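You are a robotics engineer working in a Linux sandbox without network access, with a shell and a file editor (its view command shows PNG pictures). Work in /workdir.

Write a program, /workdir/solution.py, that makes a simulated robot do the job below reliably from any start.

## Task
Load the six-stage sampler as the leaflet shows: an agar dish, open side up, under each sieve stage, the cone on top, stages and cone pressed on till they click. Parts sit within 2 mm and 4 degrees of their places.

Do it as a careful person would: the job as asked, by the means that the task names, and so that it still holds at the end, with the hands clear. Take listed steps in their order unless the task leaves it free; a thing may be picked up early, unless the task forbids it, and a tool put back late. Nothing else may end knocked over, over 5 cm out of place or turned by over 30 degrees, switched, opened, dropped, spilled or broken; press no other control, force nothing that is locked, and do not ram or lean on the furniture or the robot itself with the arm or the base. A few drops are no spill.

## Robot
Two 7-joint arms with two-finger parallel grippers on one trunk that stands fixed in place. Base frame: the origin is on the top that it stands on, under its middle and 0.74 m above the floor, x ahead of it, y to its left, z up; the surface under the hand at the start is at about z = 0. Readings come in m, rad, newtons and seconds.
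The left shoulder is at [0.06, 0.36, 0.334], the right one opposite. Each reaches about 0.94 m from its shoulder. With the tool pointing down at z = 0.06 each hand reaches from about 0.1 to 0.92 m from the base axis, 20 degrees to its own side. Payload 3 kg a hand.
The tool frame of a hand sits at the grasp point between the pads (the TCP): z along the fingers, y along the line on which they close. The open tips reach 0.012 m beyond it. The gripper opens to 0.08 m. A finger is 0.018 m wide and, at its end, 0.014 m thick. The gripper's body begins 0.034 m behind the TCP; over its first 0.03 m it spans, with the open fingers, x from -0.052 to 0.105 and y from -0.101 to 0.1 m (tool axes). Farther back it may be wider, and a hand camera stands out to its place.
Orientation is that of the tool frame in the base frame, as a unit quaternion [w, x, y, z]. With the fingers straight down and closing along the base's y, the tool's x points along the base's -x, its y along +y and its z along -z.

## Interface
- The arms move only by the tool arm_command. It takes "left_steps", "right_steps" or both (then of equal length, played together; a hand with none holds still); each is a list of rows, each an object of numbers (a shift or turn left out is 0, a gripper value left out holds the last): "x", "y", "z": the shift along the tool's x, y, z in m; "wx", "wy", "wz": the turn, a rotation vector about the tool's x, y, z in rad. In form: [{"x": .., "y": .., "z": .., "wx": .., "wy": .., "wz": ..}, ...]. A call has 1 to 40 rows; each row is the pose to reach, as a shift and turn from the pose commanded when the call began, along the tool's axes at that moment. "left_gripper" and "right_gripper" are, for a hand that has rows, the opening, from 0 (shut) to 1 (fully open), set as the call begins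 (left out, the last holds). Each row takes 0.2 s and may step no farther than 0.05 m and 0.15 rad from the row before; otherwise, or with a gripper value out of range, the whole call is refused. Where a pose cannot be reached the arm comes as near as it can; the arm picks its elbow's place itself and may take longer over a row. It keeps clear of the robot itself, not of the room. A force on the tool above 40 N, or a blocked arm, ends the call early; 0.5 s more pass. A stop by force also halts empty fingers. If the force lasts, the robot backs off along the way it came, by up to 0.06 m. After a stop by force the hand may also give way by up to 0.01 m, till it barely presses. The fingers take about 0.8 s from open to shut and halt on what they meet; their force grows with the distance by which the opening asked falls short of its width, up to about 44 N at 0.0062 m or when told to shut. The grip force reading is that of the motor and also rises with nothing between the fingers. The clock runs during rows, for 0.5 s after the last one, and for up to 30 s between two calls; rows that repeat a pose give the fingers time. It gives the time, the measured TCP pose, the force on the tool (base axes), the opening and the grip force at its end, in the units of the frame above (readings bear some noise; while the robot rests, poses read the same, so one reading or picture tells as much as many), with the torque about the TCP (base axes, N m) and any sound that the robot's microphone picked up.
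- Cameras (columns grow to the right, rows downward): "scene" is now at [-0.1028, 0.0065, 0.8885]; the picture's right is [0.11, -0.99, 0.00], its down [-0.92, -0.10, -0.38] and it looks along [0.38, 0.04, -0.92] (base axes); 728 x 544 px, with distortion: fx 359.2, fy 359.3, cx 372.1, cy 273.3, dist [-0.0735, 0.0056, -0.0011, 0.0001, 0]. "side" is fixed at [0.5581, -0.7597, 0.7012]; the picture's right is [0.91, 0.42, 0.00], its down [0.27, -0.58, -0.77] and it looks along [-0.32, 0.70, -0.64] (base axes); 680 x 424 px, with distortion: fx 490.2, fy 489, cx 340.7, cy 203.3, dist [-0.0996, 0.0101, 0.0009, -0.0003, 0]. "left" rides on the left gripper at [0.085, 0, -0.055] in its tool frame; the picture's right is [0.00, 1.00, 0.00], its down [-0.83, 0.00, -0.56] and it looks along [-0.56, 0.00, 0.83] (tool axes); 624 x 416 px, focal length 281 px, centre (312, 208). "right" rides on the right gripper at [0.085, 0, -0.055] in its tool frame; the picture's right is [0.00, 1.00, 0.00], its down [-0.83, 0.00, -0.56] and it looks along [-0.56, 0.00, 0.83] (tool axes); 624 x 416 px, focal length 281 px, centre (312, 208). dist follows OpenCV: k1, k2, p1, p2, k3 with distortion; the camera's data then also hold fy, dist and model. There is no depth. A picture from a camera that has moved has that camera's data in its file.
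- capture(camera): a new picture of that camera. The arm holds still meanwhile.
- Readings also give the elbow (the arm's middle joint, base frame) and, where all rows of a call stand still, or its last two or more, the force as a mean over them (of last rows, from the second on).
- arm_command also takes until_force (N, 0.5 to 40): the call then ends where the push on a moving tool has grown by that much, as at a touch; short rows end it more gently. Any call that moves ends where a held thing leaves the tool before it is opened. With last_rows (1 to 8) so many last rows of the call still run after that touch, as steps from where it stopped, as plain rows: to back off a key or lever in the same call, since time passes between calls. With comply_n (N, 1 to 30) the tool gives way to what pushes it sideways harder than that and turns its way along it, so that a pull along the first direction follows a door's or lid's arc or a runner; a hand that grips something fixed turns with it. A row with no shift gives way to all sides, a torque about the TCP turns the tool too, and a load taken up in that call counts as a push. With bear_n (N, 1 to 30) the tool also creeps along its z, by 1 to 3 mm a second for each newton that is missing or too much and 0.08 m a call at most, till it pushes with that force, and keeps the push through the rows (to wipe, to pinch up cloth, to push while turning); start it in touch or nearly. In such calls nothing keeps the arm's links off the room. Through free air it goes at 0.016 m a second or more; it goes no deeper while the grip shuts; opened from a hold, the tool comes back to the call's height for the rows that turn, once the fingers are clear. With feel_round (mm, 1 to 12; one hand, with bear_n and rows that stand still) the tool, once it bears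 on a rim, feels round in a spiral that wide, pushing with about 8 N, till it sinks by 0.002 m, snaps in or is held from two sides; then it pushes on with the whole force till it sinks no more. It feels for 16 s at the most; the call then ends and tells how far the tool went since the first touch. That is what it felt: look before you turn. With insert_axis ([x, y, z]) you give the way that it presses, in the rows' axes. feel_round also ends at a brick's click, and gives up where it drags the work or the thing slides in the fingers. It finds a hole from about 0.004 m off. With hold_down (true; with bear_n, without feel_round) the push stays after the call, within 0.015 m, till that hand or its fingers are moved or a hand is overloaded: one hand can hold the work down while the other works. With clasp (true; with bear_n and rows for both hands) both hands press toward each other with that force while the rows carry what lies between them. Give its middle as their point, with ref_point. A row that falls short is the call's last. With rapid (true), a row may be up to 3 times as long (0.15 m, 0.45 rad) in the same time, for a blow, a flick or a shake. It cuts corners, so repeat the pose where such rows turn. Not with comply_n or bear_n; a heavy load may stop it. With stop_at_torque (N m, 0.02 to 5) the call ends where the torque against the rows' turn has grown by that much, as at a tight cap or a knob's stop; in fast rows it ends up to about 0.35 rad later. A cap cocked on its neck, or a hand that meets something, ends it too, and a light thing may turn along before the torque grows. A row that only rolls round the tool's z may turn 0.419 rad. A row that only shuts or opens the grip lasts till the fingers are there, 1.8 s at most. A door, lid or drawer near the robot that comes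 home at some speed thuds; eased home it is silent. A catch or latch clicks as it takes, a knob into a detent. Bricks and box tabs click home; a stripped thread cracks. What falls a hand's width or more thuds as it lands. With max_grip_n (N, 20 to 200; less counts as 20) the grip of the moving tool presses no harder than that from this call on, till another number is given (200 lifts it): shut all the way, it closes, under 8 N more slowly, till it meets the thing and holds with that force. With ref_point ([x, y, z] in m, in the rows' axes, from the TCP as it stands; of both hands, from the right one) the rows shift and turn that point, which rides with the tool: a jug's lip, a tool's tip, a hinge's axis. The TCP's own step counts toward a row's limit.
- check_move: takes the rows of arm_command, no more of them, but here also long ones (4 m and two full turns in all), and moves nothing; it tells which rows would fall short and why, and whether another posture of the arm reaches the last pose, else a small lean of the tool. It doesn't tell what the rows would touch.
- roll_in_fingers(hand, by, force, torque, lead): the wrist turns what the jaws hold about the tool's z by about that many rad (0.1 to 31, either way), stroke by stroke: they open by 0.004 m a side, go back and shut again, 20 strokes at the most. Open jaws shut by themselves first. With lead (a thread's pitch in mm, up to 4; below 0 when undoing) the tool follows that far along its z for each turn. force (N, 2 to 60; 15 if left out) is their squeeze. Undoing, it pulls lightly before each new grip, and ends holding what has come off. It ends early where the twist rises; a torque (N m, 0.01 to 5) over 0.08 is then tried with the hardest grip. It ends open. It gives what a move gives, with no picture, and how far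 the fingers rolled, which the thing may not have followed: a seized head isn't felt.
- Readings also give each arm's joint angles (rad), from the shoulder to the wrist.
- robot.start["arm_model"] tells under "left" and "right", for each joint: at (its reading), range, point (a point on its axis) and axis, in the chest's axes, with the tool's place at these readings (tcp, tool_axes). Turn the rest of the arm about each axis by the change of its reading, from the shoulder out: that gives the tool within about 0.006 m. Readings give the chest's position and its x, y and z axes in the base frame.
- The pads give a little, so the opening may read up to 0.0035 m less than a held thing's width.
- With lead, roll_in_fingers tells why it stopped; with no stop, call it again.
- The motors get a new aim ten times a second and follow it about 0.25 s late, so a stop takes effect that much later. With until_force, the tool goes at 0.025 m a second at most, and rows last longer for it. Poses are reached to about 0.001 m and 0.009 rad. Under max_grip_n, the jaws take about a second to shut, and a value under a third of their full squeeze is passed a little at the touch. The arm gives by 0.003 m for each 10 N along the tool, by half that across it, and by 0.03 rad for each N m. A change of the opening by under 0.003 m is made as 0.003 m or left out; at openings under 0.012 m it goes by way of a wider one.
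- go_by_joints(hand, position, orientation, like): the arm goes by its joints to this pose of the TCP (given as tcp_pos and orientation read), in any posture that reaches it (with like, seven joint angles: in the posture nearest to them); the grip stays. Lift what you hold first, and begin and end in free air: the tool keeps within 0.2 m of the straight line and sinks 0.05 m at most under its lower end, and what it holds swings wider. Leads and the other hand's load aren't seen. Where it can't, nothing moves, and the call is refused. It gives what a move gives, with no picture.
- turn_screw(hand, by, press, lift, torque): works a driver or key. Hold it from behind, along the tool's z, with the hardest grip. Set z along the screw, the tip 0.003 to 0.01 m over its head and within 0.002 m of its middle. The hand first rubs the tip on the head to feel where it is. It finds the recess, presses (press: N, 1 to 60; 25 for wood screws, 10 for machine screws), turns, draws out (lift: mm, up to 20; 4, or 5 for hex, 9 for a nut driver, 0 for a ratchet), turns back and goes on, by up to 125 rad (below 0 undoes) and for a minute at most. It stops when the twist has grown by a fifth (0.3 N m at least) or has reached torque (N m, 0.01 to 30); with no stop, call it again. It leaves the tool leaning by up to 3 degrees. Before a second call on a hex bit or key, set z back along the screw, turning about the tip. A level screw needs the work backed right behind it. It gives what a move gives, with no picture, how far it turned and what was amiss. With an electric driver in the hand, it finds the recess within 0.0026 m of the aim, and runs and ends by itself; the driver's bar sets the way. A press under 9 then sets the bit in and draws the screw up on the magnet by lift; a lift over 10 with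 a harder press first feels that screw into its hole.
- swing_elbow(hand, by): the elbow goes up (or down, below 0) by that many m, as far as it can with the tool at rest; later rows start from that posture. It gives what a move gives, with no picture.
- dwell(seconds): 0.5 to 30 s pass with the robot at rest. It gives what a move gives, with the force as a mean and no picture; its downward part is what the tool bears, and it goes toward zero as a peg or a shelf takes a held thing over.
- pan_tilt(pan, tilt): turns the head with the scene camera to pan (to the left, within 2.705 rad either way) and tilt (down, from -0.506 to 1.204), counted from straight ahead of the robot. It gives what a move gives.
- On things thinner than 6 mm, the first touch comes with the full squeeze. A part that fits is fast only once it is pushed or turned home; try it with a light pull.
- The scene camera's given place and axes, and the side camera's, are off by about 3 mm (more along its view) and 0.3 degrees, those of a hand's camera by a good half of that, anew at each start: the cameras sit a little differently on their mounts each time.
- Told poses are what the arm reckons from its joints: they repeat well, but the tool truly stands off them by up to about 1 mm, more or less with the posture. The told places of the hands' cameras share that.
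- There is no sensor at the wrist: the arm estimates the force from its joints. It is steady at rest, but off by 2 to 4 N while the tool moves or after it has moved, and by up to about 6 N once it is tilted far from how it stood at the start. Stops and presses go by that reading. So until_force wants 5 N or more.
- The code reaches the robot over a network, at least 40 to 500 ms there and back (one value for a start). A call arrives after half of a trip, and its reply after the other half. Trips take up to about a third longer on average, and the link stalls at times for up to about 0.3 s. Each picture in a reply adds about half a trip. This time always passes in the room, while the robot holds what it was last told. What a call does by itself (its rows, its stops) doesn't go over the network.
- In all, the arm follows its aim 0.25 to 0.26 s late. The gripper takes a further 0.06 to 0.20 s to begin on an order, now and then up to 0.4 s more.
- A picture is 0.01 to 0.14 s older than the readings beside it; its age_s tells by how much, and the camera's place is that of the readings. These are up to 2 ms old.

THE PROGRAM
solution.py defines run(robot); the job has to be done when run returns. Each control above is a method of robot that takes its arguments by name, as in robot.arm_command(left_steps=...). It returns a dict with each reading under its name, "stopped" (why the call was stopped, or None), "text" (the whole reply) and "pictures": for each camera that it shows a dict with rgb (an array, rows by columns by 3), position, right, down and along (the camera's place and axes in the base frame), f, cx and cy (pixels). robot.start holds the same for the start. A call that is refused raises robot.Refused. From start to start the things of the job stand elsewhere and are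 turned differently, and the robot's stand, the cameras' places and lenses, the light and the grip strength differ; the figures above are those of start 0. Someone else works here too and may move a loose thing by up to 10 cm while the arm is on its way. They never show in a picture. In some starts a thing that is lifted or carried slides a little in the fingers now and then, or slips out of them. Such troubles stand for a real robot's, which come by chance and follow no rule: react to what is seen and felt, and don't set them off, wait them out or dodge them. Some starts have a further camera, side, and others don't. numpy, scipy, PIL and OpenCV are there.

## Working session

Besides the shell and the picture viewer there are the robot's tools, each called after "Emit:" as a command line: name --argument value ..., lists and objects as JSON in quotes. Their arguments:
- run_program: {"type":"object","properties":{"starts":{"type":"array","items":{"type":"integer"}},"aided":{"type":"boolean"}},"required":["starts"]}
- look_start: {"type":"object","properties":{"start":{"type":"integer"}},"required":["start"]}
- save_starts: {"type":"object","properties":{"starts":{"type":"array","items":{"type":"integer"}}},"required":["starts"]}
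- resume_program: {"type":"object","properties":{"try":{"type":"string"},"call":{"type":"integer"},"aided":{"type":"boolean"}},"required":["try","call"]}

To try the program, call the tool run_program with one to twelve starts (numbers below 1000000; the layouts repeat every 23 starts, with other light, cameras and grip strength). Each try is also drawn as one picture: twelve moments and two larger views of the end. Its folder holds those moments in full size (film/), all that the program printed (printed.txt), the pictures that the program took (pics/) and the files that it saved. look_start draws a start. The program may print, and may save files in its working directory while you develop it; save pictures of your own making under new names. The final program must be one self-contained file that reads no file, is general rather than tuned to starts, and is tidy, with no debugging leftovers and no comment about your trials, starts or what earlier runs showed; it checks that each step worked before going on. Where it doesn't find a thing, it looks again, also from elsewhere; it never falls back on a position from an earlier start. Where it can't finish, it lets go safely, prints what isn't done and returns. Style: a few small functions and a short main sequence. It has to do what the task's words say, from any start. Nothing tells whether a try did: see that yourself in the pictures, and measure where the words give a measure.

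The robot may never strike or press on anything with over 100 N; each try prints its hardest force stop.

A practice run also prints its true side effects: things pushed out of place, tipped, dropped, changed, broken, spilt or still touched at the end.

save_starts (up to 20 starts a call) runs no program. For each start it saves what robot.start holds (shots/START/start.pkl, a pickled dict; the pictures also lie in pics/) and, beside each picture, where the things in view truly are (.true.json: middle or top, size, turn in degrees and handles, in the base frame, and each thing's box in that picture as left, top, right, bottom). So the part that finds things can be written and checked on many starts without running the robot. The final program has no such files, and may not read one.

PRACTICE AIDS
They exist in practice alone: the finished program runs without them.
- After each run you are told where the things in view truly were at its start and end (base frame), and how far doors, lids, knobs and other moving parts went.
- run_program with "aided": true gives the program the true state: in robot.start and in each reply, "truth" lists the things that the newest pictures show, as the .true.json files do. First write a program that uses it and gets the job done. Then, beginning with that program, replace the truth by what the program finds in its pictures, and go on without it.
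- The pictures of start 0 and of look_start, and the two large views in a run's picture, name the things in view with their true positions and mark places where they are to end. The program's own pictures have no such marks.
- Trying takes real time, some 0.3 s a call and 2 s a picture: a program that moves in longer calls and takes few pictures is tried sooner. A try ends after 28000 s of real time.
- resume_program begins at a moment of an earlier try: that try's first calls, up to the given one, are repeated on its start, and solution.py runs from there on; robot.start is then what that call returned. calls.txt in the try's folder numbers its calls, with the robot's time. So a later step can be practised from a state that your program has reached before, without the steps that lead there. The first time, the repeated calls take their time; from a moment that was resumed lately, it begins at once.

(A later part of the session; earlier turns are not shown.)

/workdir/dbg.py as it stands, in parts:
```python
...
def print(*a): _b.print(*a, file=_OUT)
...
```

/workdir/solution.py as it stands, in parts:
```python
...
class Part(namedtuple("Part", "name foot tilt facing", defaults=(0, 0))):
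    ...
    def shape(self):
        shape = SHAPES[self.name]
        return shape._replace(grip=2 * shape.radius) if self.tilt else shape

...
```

View /workdir/v/towers.png

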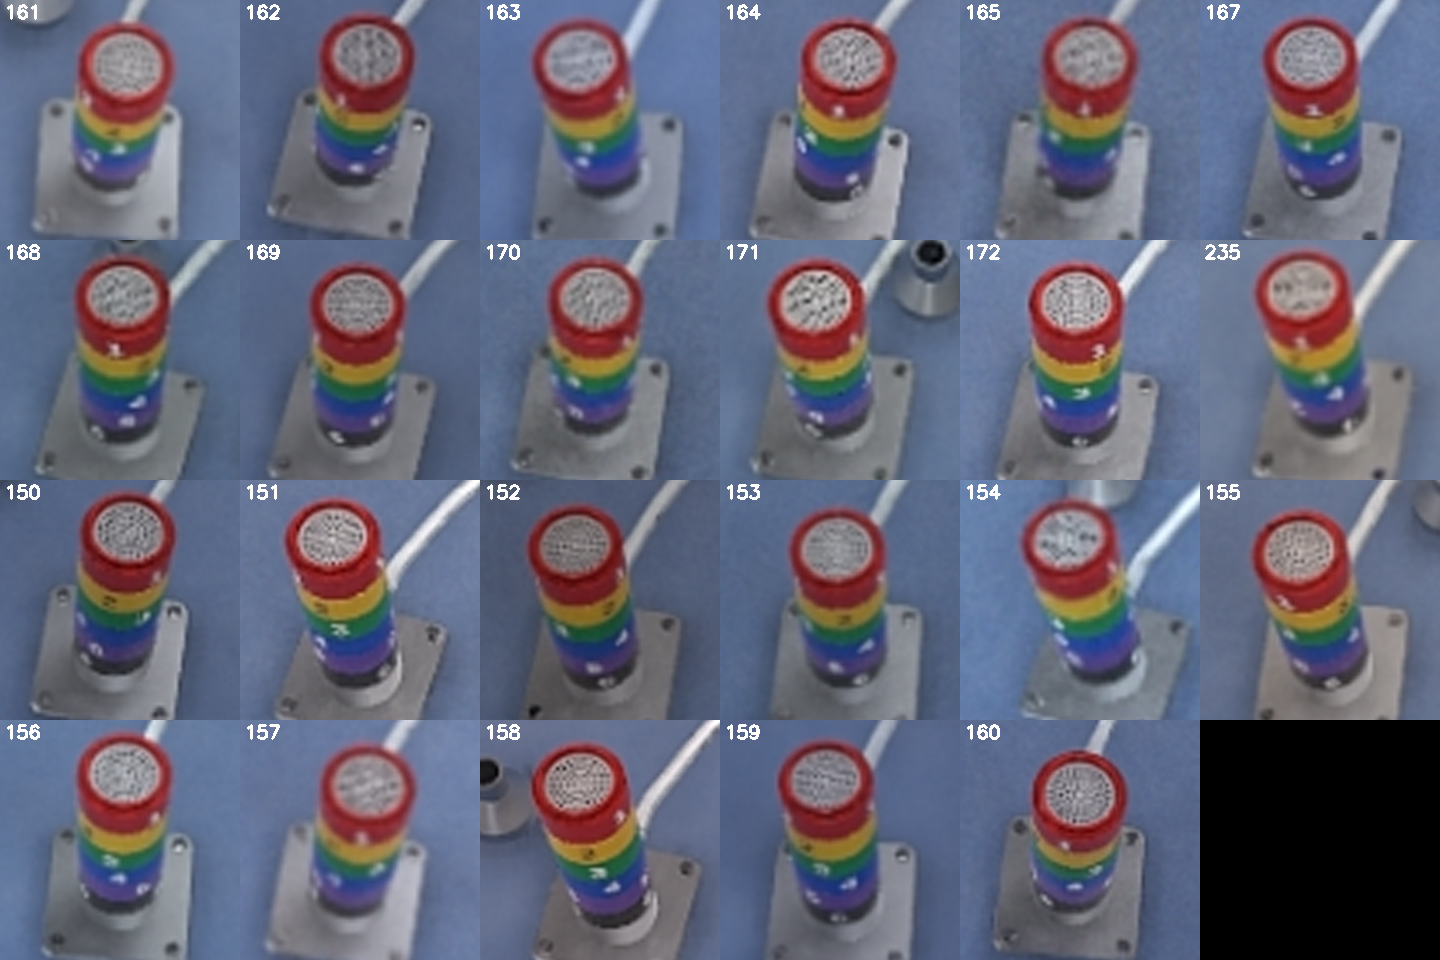

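View /workdir/v/dishes.png

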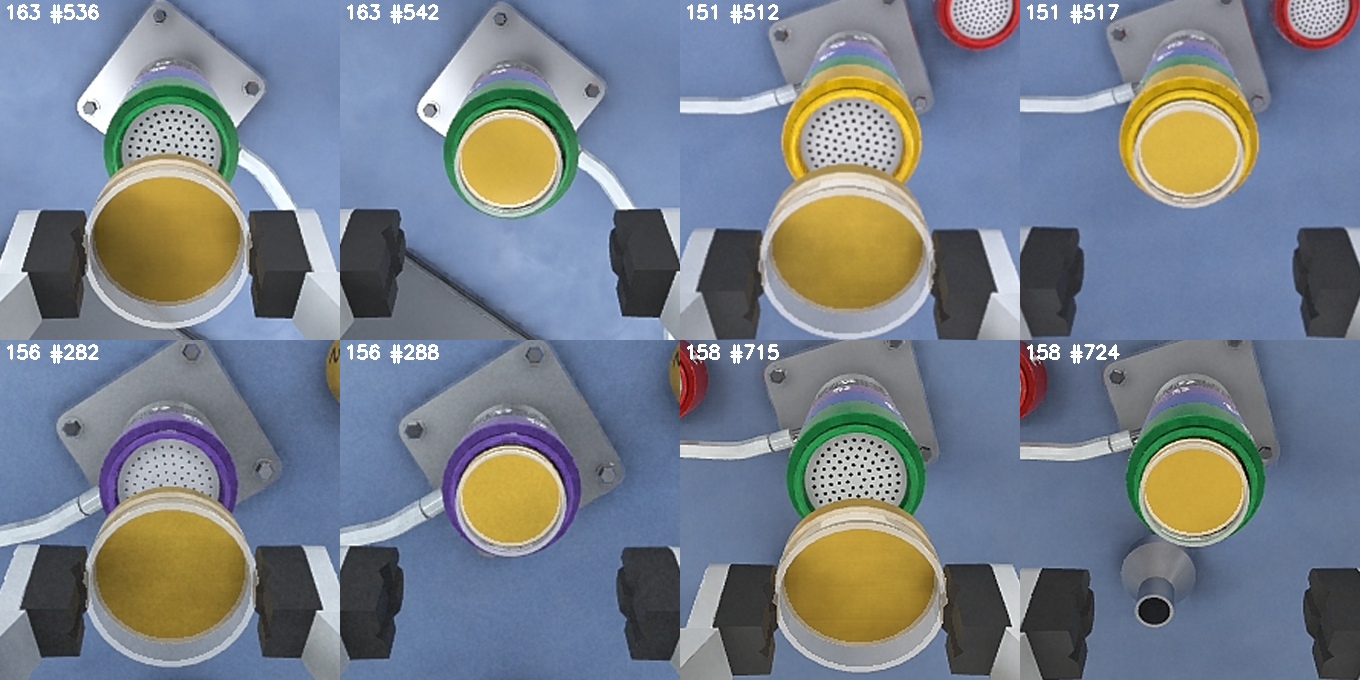

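```bash
cd /workdir && for d in runs/06[56]_*; do echo "== $d"; cat $d/printed.txt; done; ls runs/066_start158 runs/066_start158/film; grep -nE "open\(|imwrite|imread|pickle|truth|savez|np\.load" solution.py; python -m py_compile solution.py && echo ok
python - <<'EOF'
import cv2, numpy as np, glob
im=cv2.imread('start0/pics/000_scene.png')
f=sorted(glob.glob('runs/066_start158/film/*'))
print(f)
b=cv2.imread(f[-1]); b=cv2.resize(b,(int(b.shape[1]*im.shape[0]/b.shape[0]),im.shape[0]))
c=cv2.imread('runs/066_start158/pics/000_scene.png')
cv2.imwrite('v/end.png',cv2.resize(np.hstack([c,b]),None,fx=1.25,fy=1.25,interpolation=cv2.INTER_CUBIC))
EOF
```

```text
== runs/065_start161
The sampler is loaded.
== runs/065_start162
Another try with the dish part: the right arm did not arrive (stopped in row 9 (right hand): the held thing left the tool; the commanded pose is now the measured one).
Another try with the dish part: it is not where it was looked for.
The sampler is loaded.
== runs/065_start163
The sampler is loaded.
== runs/065_start164
Another try with the black part: it slipped out as it was lifted.
The sampler is loaded.
== runs/065_start165
Another try with the dish part: the fingers did not close on it.
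The sampler is loaded.
== runs/065_start167
Another try with the purple part: the hand met something on its way down.
The sampler is loaded.
== runs/065_start168
The sampler is loaded.
== runs/065_start169
The sampler is loaded.
== runs/065_start170
Another try with the dish part: it is not where it was looked for.
The sampler is loaded.
== runs/065_start171
Another try with the dish part: it is not where it was looked for.
The sampler is loaded.
== runs/065_start172
The sampler is loaded.
== runs/065_start235
The sampler is loaded.
== runs/066_start150
Another try with the yellow part: the right arm did not arrive (out of reach).
Another try with the yellow part: the left arm did not arrive (stopped in row 5 (left hand): the held thing left the tool; the commanded pose is now the measured one).
Another try with the yellow part: it is not where it was looked for.
The sampler is loaded.
== runs/066_start151
Another try with the dish part: the fingers did not close on it.
The sampler is loaded.
== runs/066_start152
Another try with the dish part: the right arm did not arrive (stopped in row 8 (right hand): the held thing left the tool; the commanded pose is now the measured one).
Another try with the dish part: it is not where it was looked for.
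Another try with the dish part: the right arm did not arrive (stopped in row 11 (right hand): the held thing left the tool; the commanded pose is now the measured one).
Another try with the dish part: it is not where it was looked for.
The sampler is loaded.
== runs/066_start153
The sampler is loaded.
== runs/066_start154
Another try with the black part: it is not where it was looked for.
Another try with the purple part: the right arm did not arrive (out of reach).
Another try with the blue part: the left arm did not arrive (stopped in row 8 (left hand): the held thing left the tool; the commanded pose is now the measured one).
Another try with the blue part: it is not where it was looked for.
Another try with the dish part: the left arm did not arrive (stopped in row 11 (left hand): the held thing left the tool; the commanded pose is now the measured one).
Another try with the dish part: it is not where it was looked for.
Another try with the dish part: it keeps catching on the rim.
The sampler is loaded.
== runs/066_start155
The sampler is loaded.
== runs/066_start156
The sampler is loaded.
== runs/066_start157
Another try with the black part: it slipped out as it was lifted.
The sampler is loaded.
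== runs/066_start158
Another try with the black part: the left arm did not arrive (stopped in row 5 (left hand): the held thing left the tool; the commanded pose is now the measured one).
Another try with the black part: it is not where it was looked for.
Another try with the blue part: the left arm did not arrive (stopped in row 7 (left hand): the held thing left the tool; the commanded pose is now the measured one).
Another try with the blue part: it is not where it was looked for.
The sampler is loaded.
== runs/066_start159
The sampler is loaded.
== runs/066_start160
The sampler is loaded.
runs/066_start158:
calls.txt
film
film.png
pics
printed.txt
solution.py

runs/066_start158/film:
00_0s.png
01_48s.png
02_111s.png
03_177s.png
04_311s.png
05_443s.png
06_554s.png
07_657s.png
08_820s.png
09_933s.png
10_1102s.png
11_1166s.png
ok
['runs/066_start158/film/00_0s.png', 'runs/066_start158/film/01_48s.png', 'runs/066_start158/film/02_111s.png', 'runs/066_start158/film/03_177s.png', 'runs/066_start158/film/04_311s.png', 'runs/066_start158/film/05_443s.png', 'runs/066_start158/film/06_554s.png', 'runs/066_start158/film/07_657s.png', 'runs/066_start158/film/08_820s.png', 'runs/066_start158/film/09_933s.png', 'runs/066_start158/film/10_1102s.png', 'runs/066_start158/film/11_1166s.png']
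```

View /workdir/v/end.png

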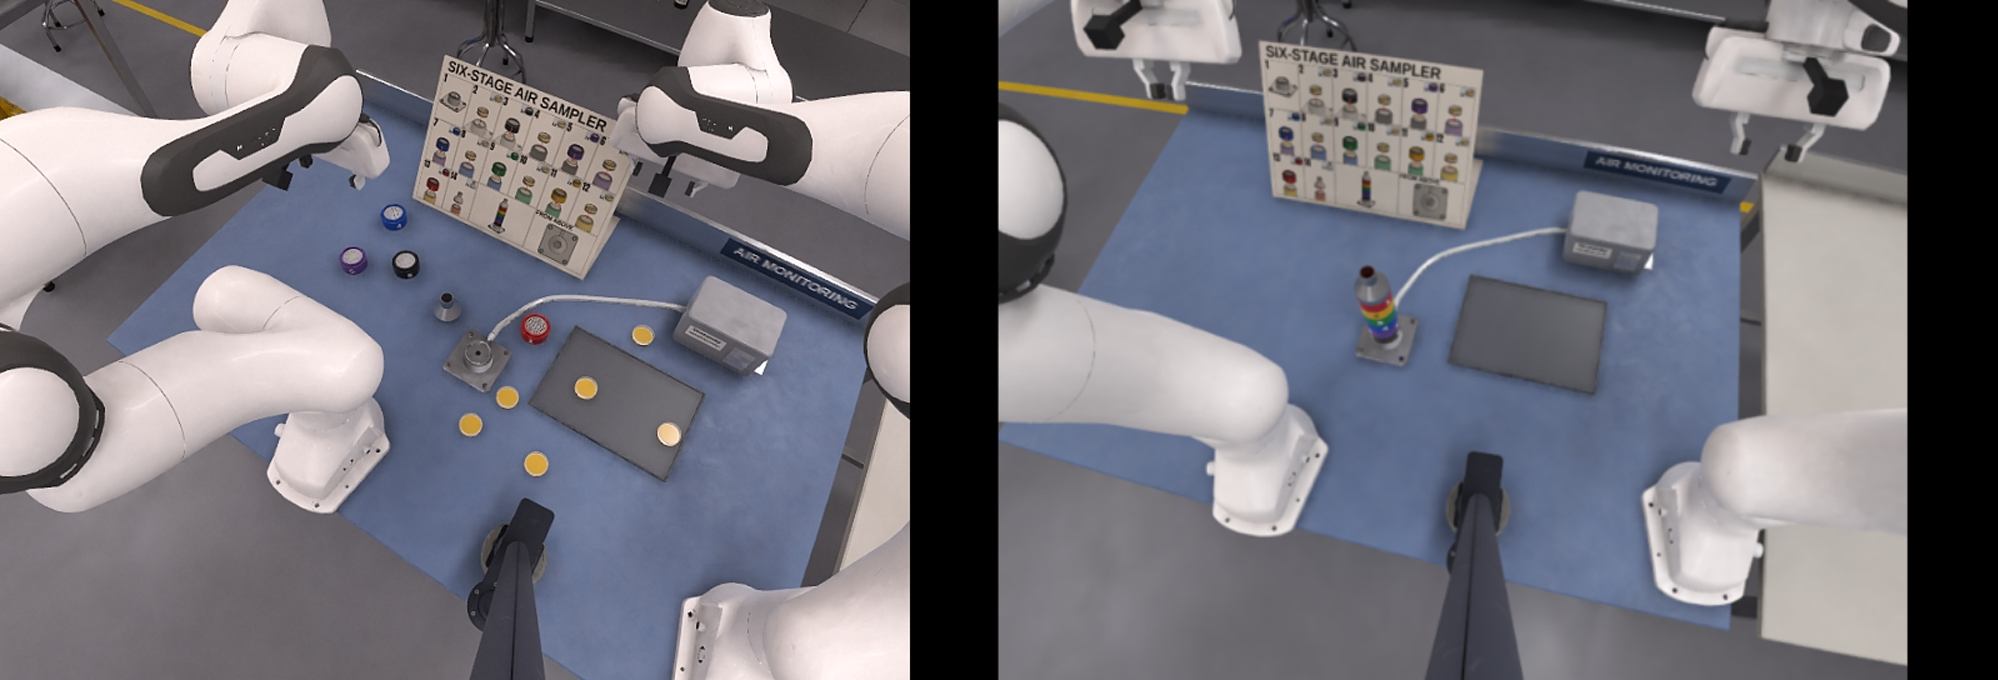

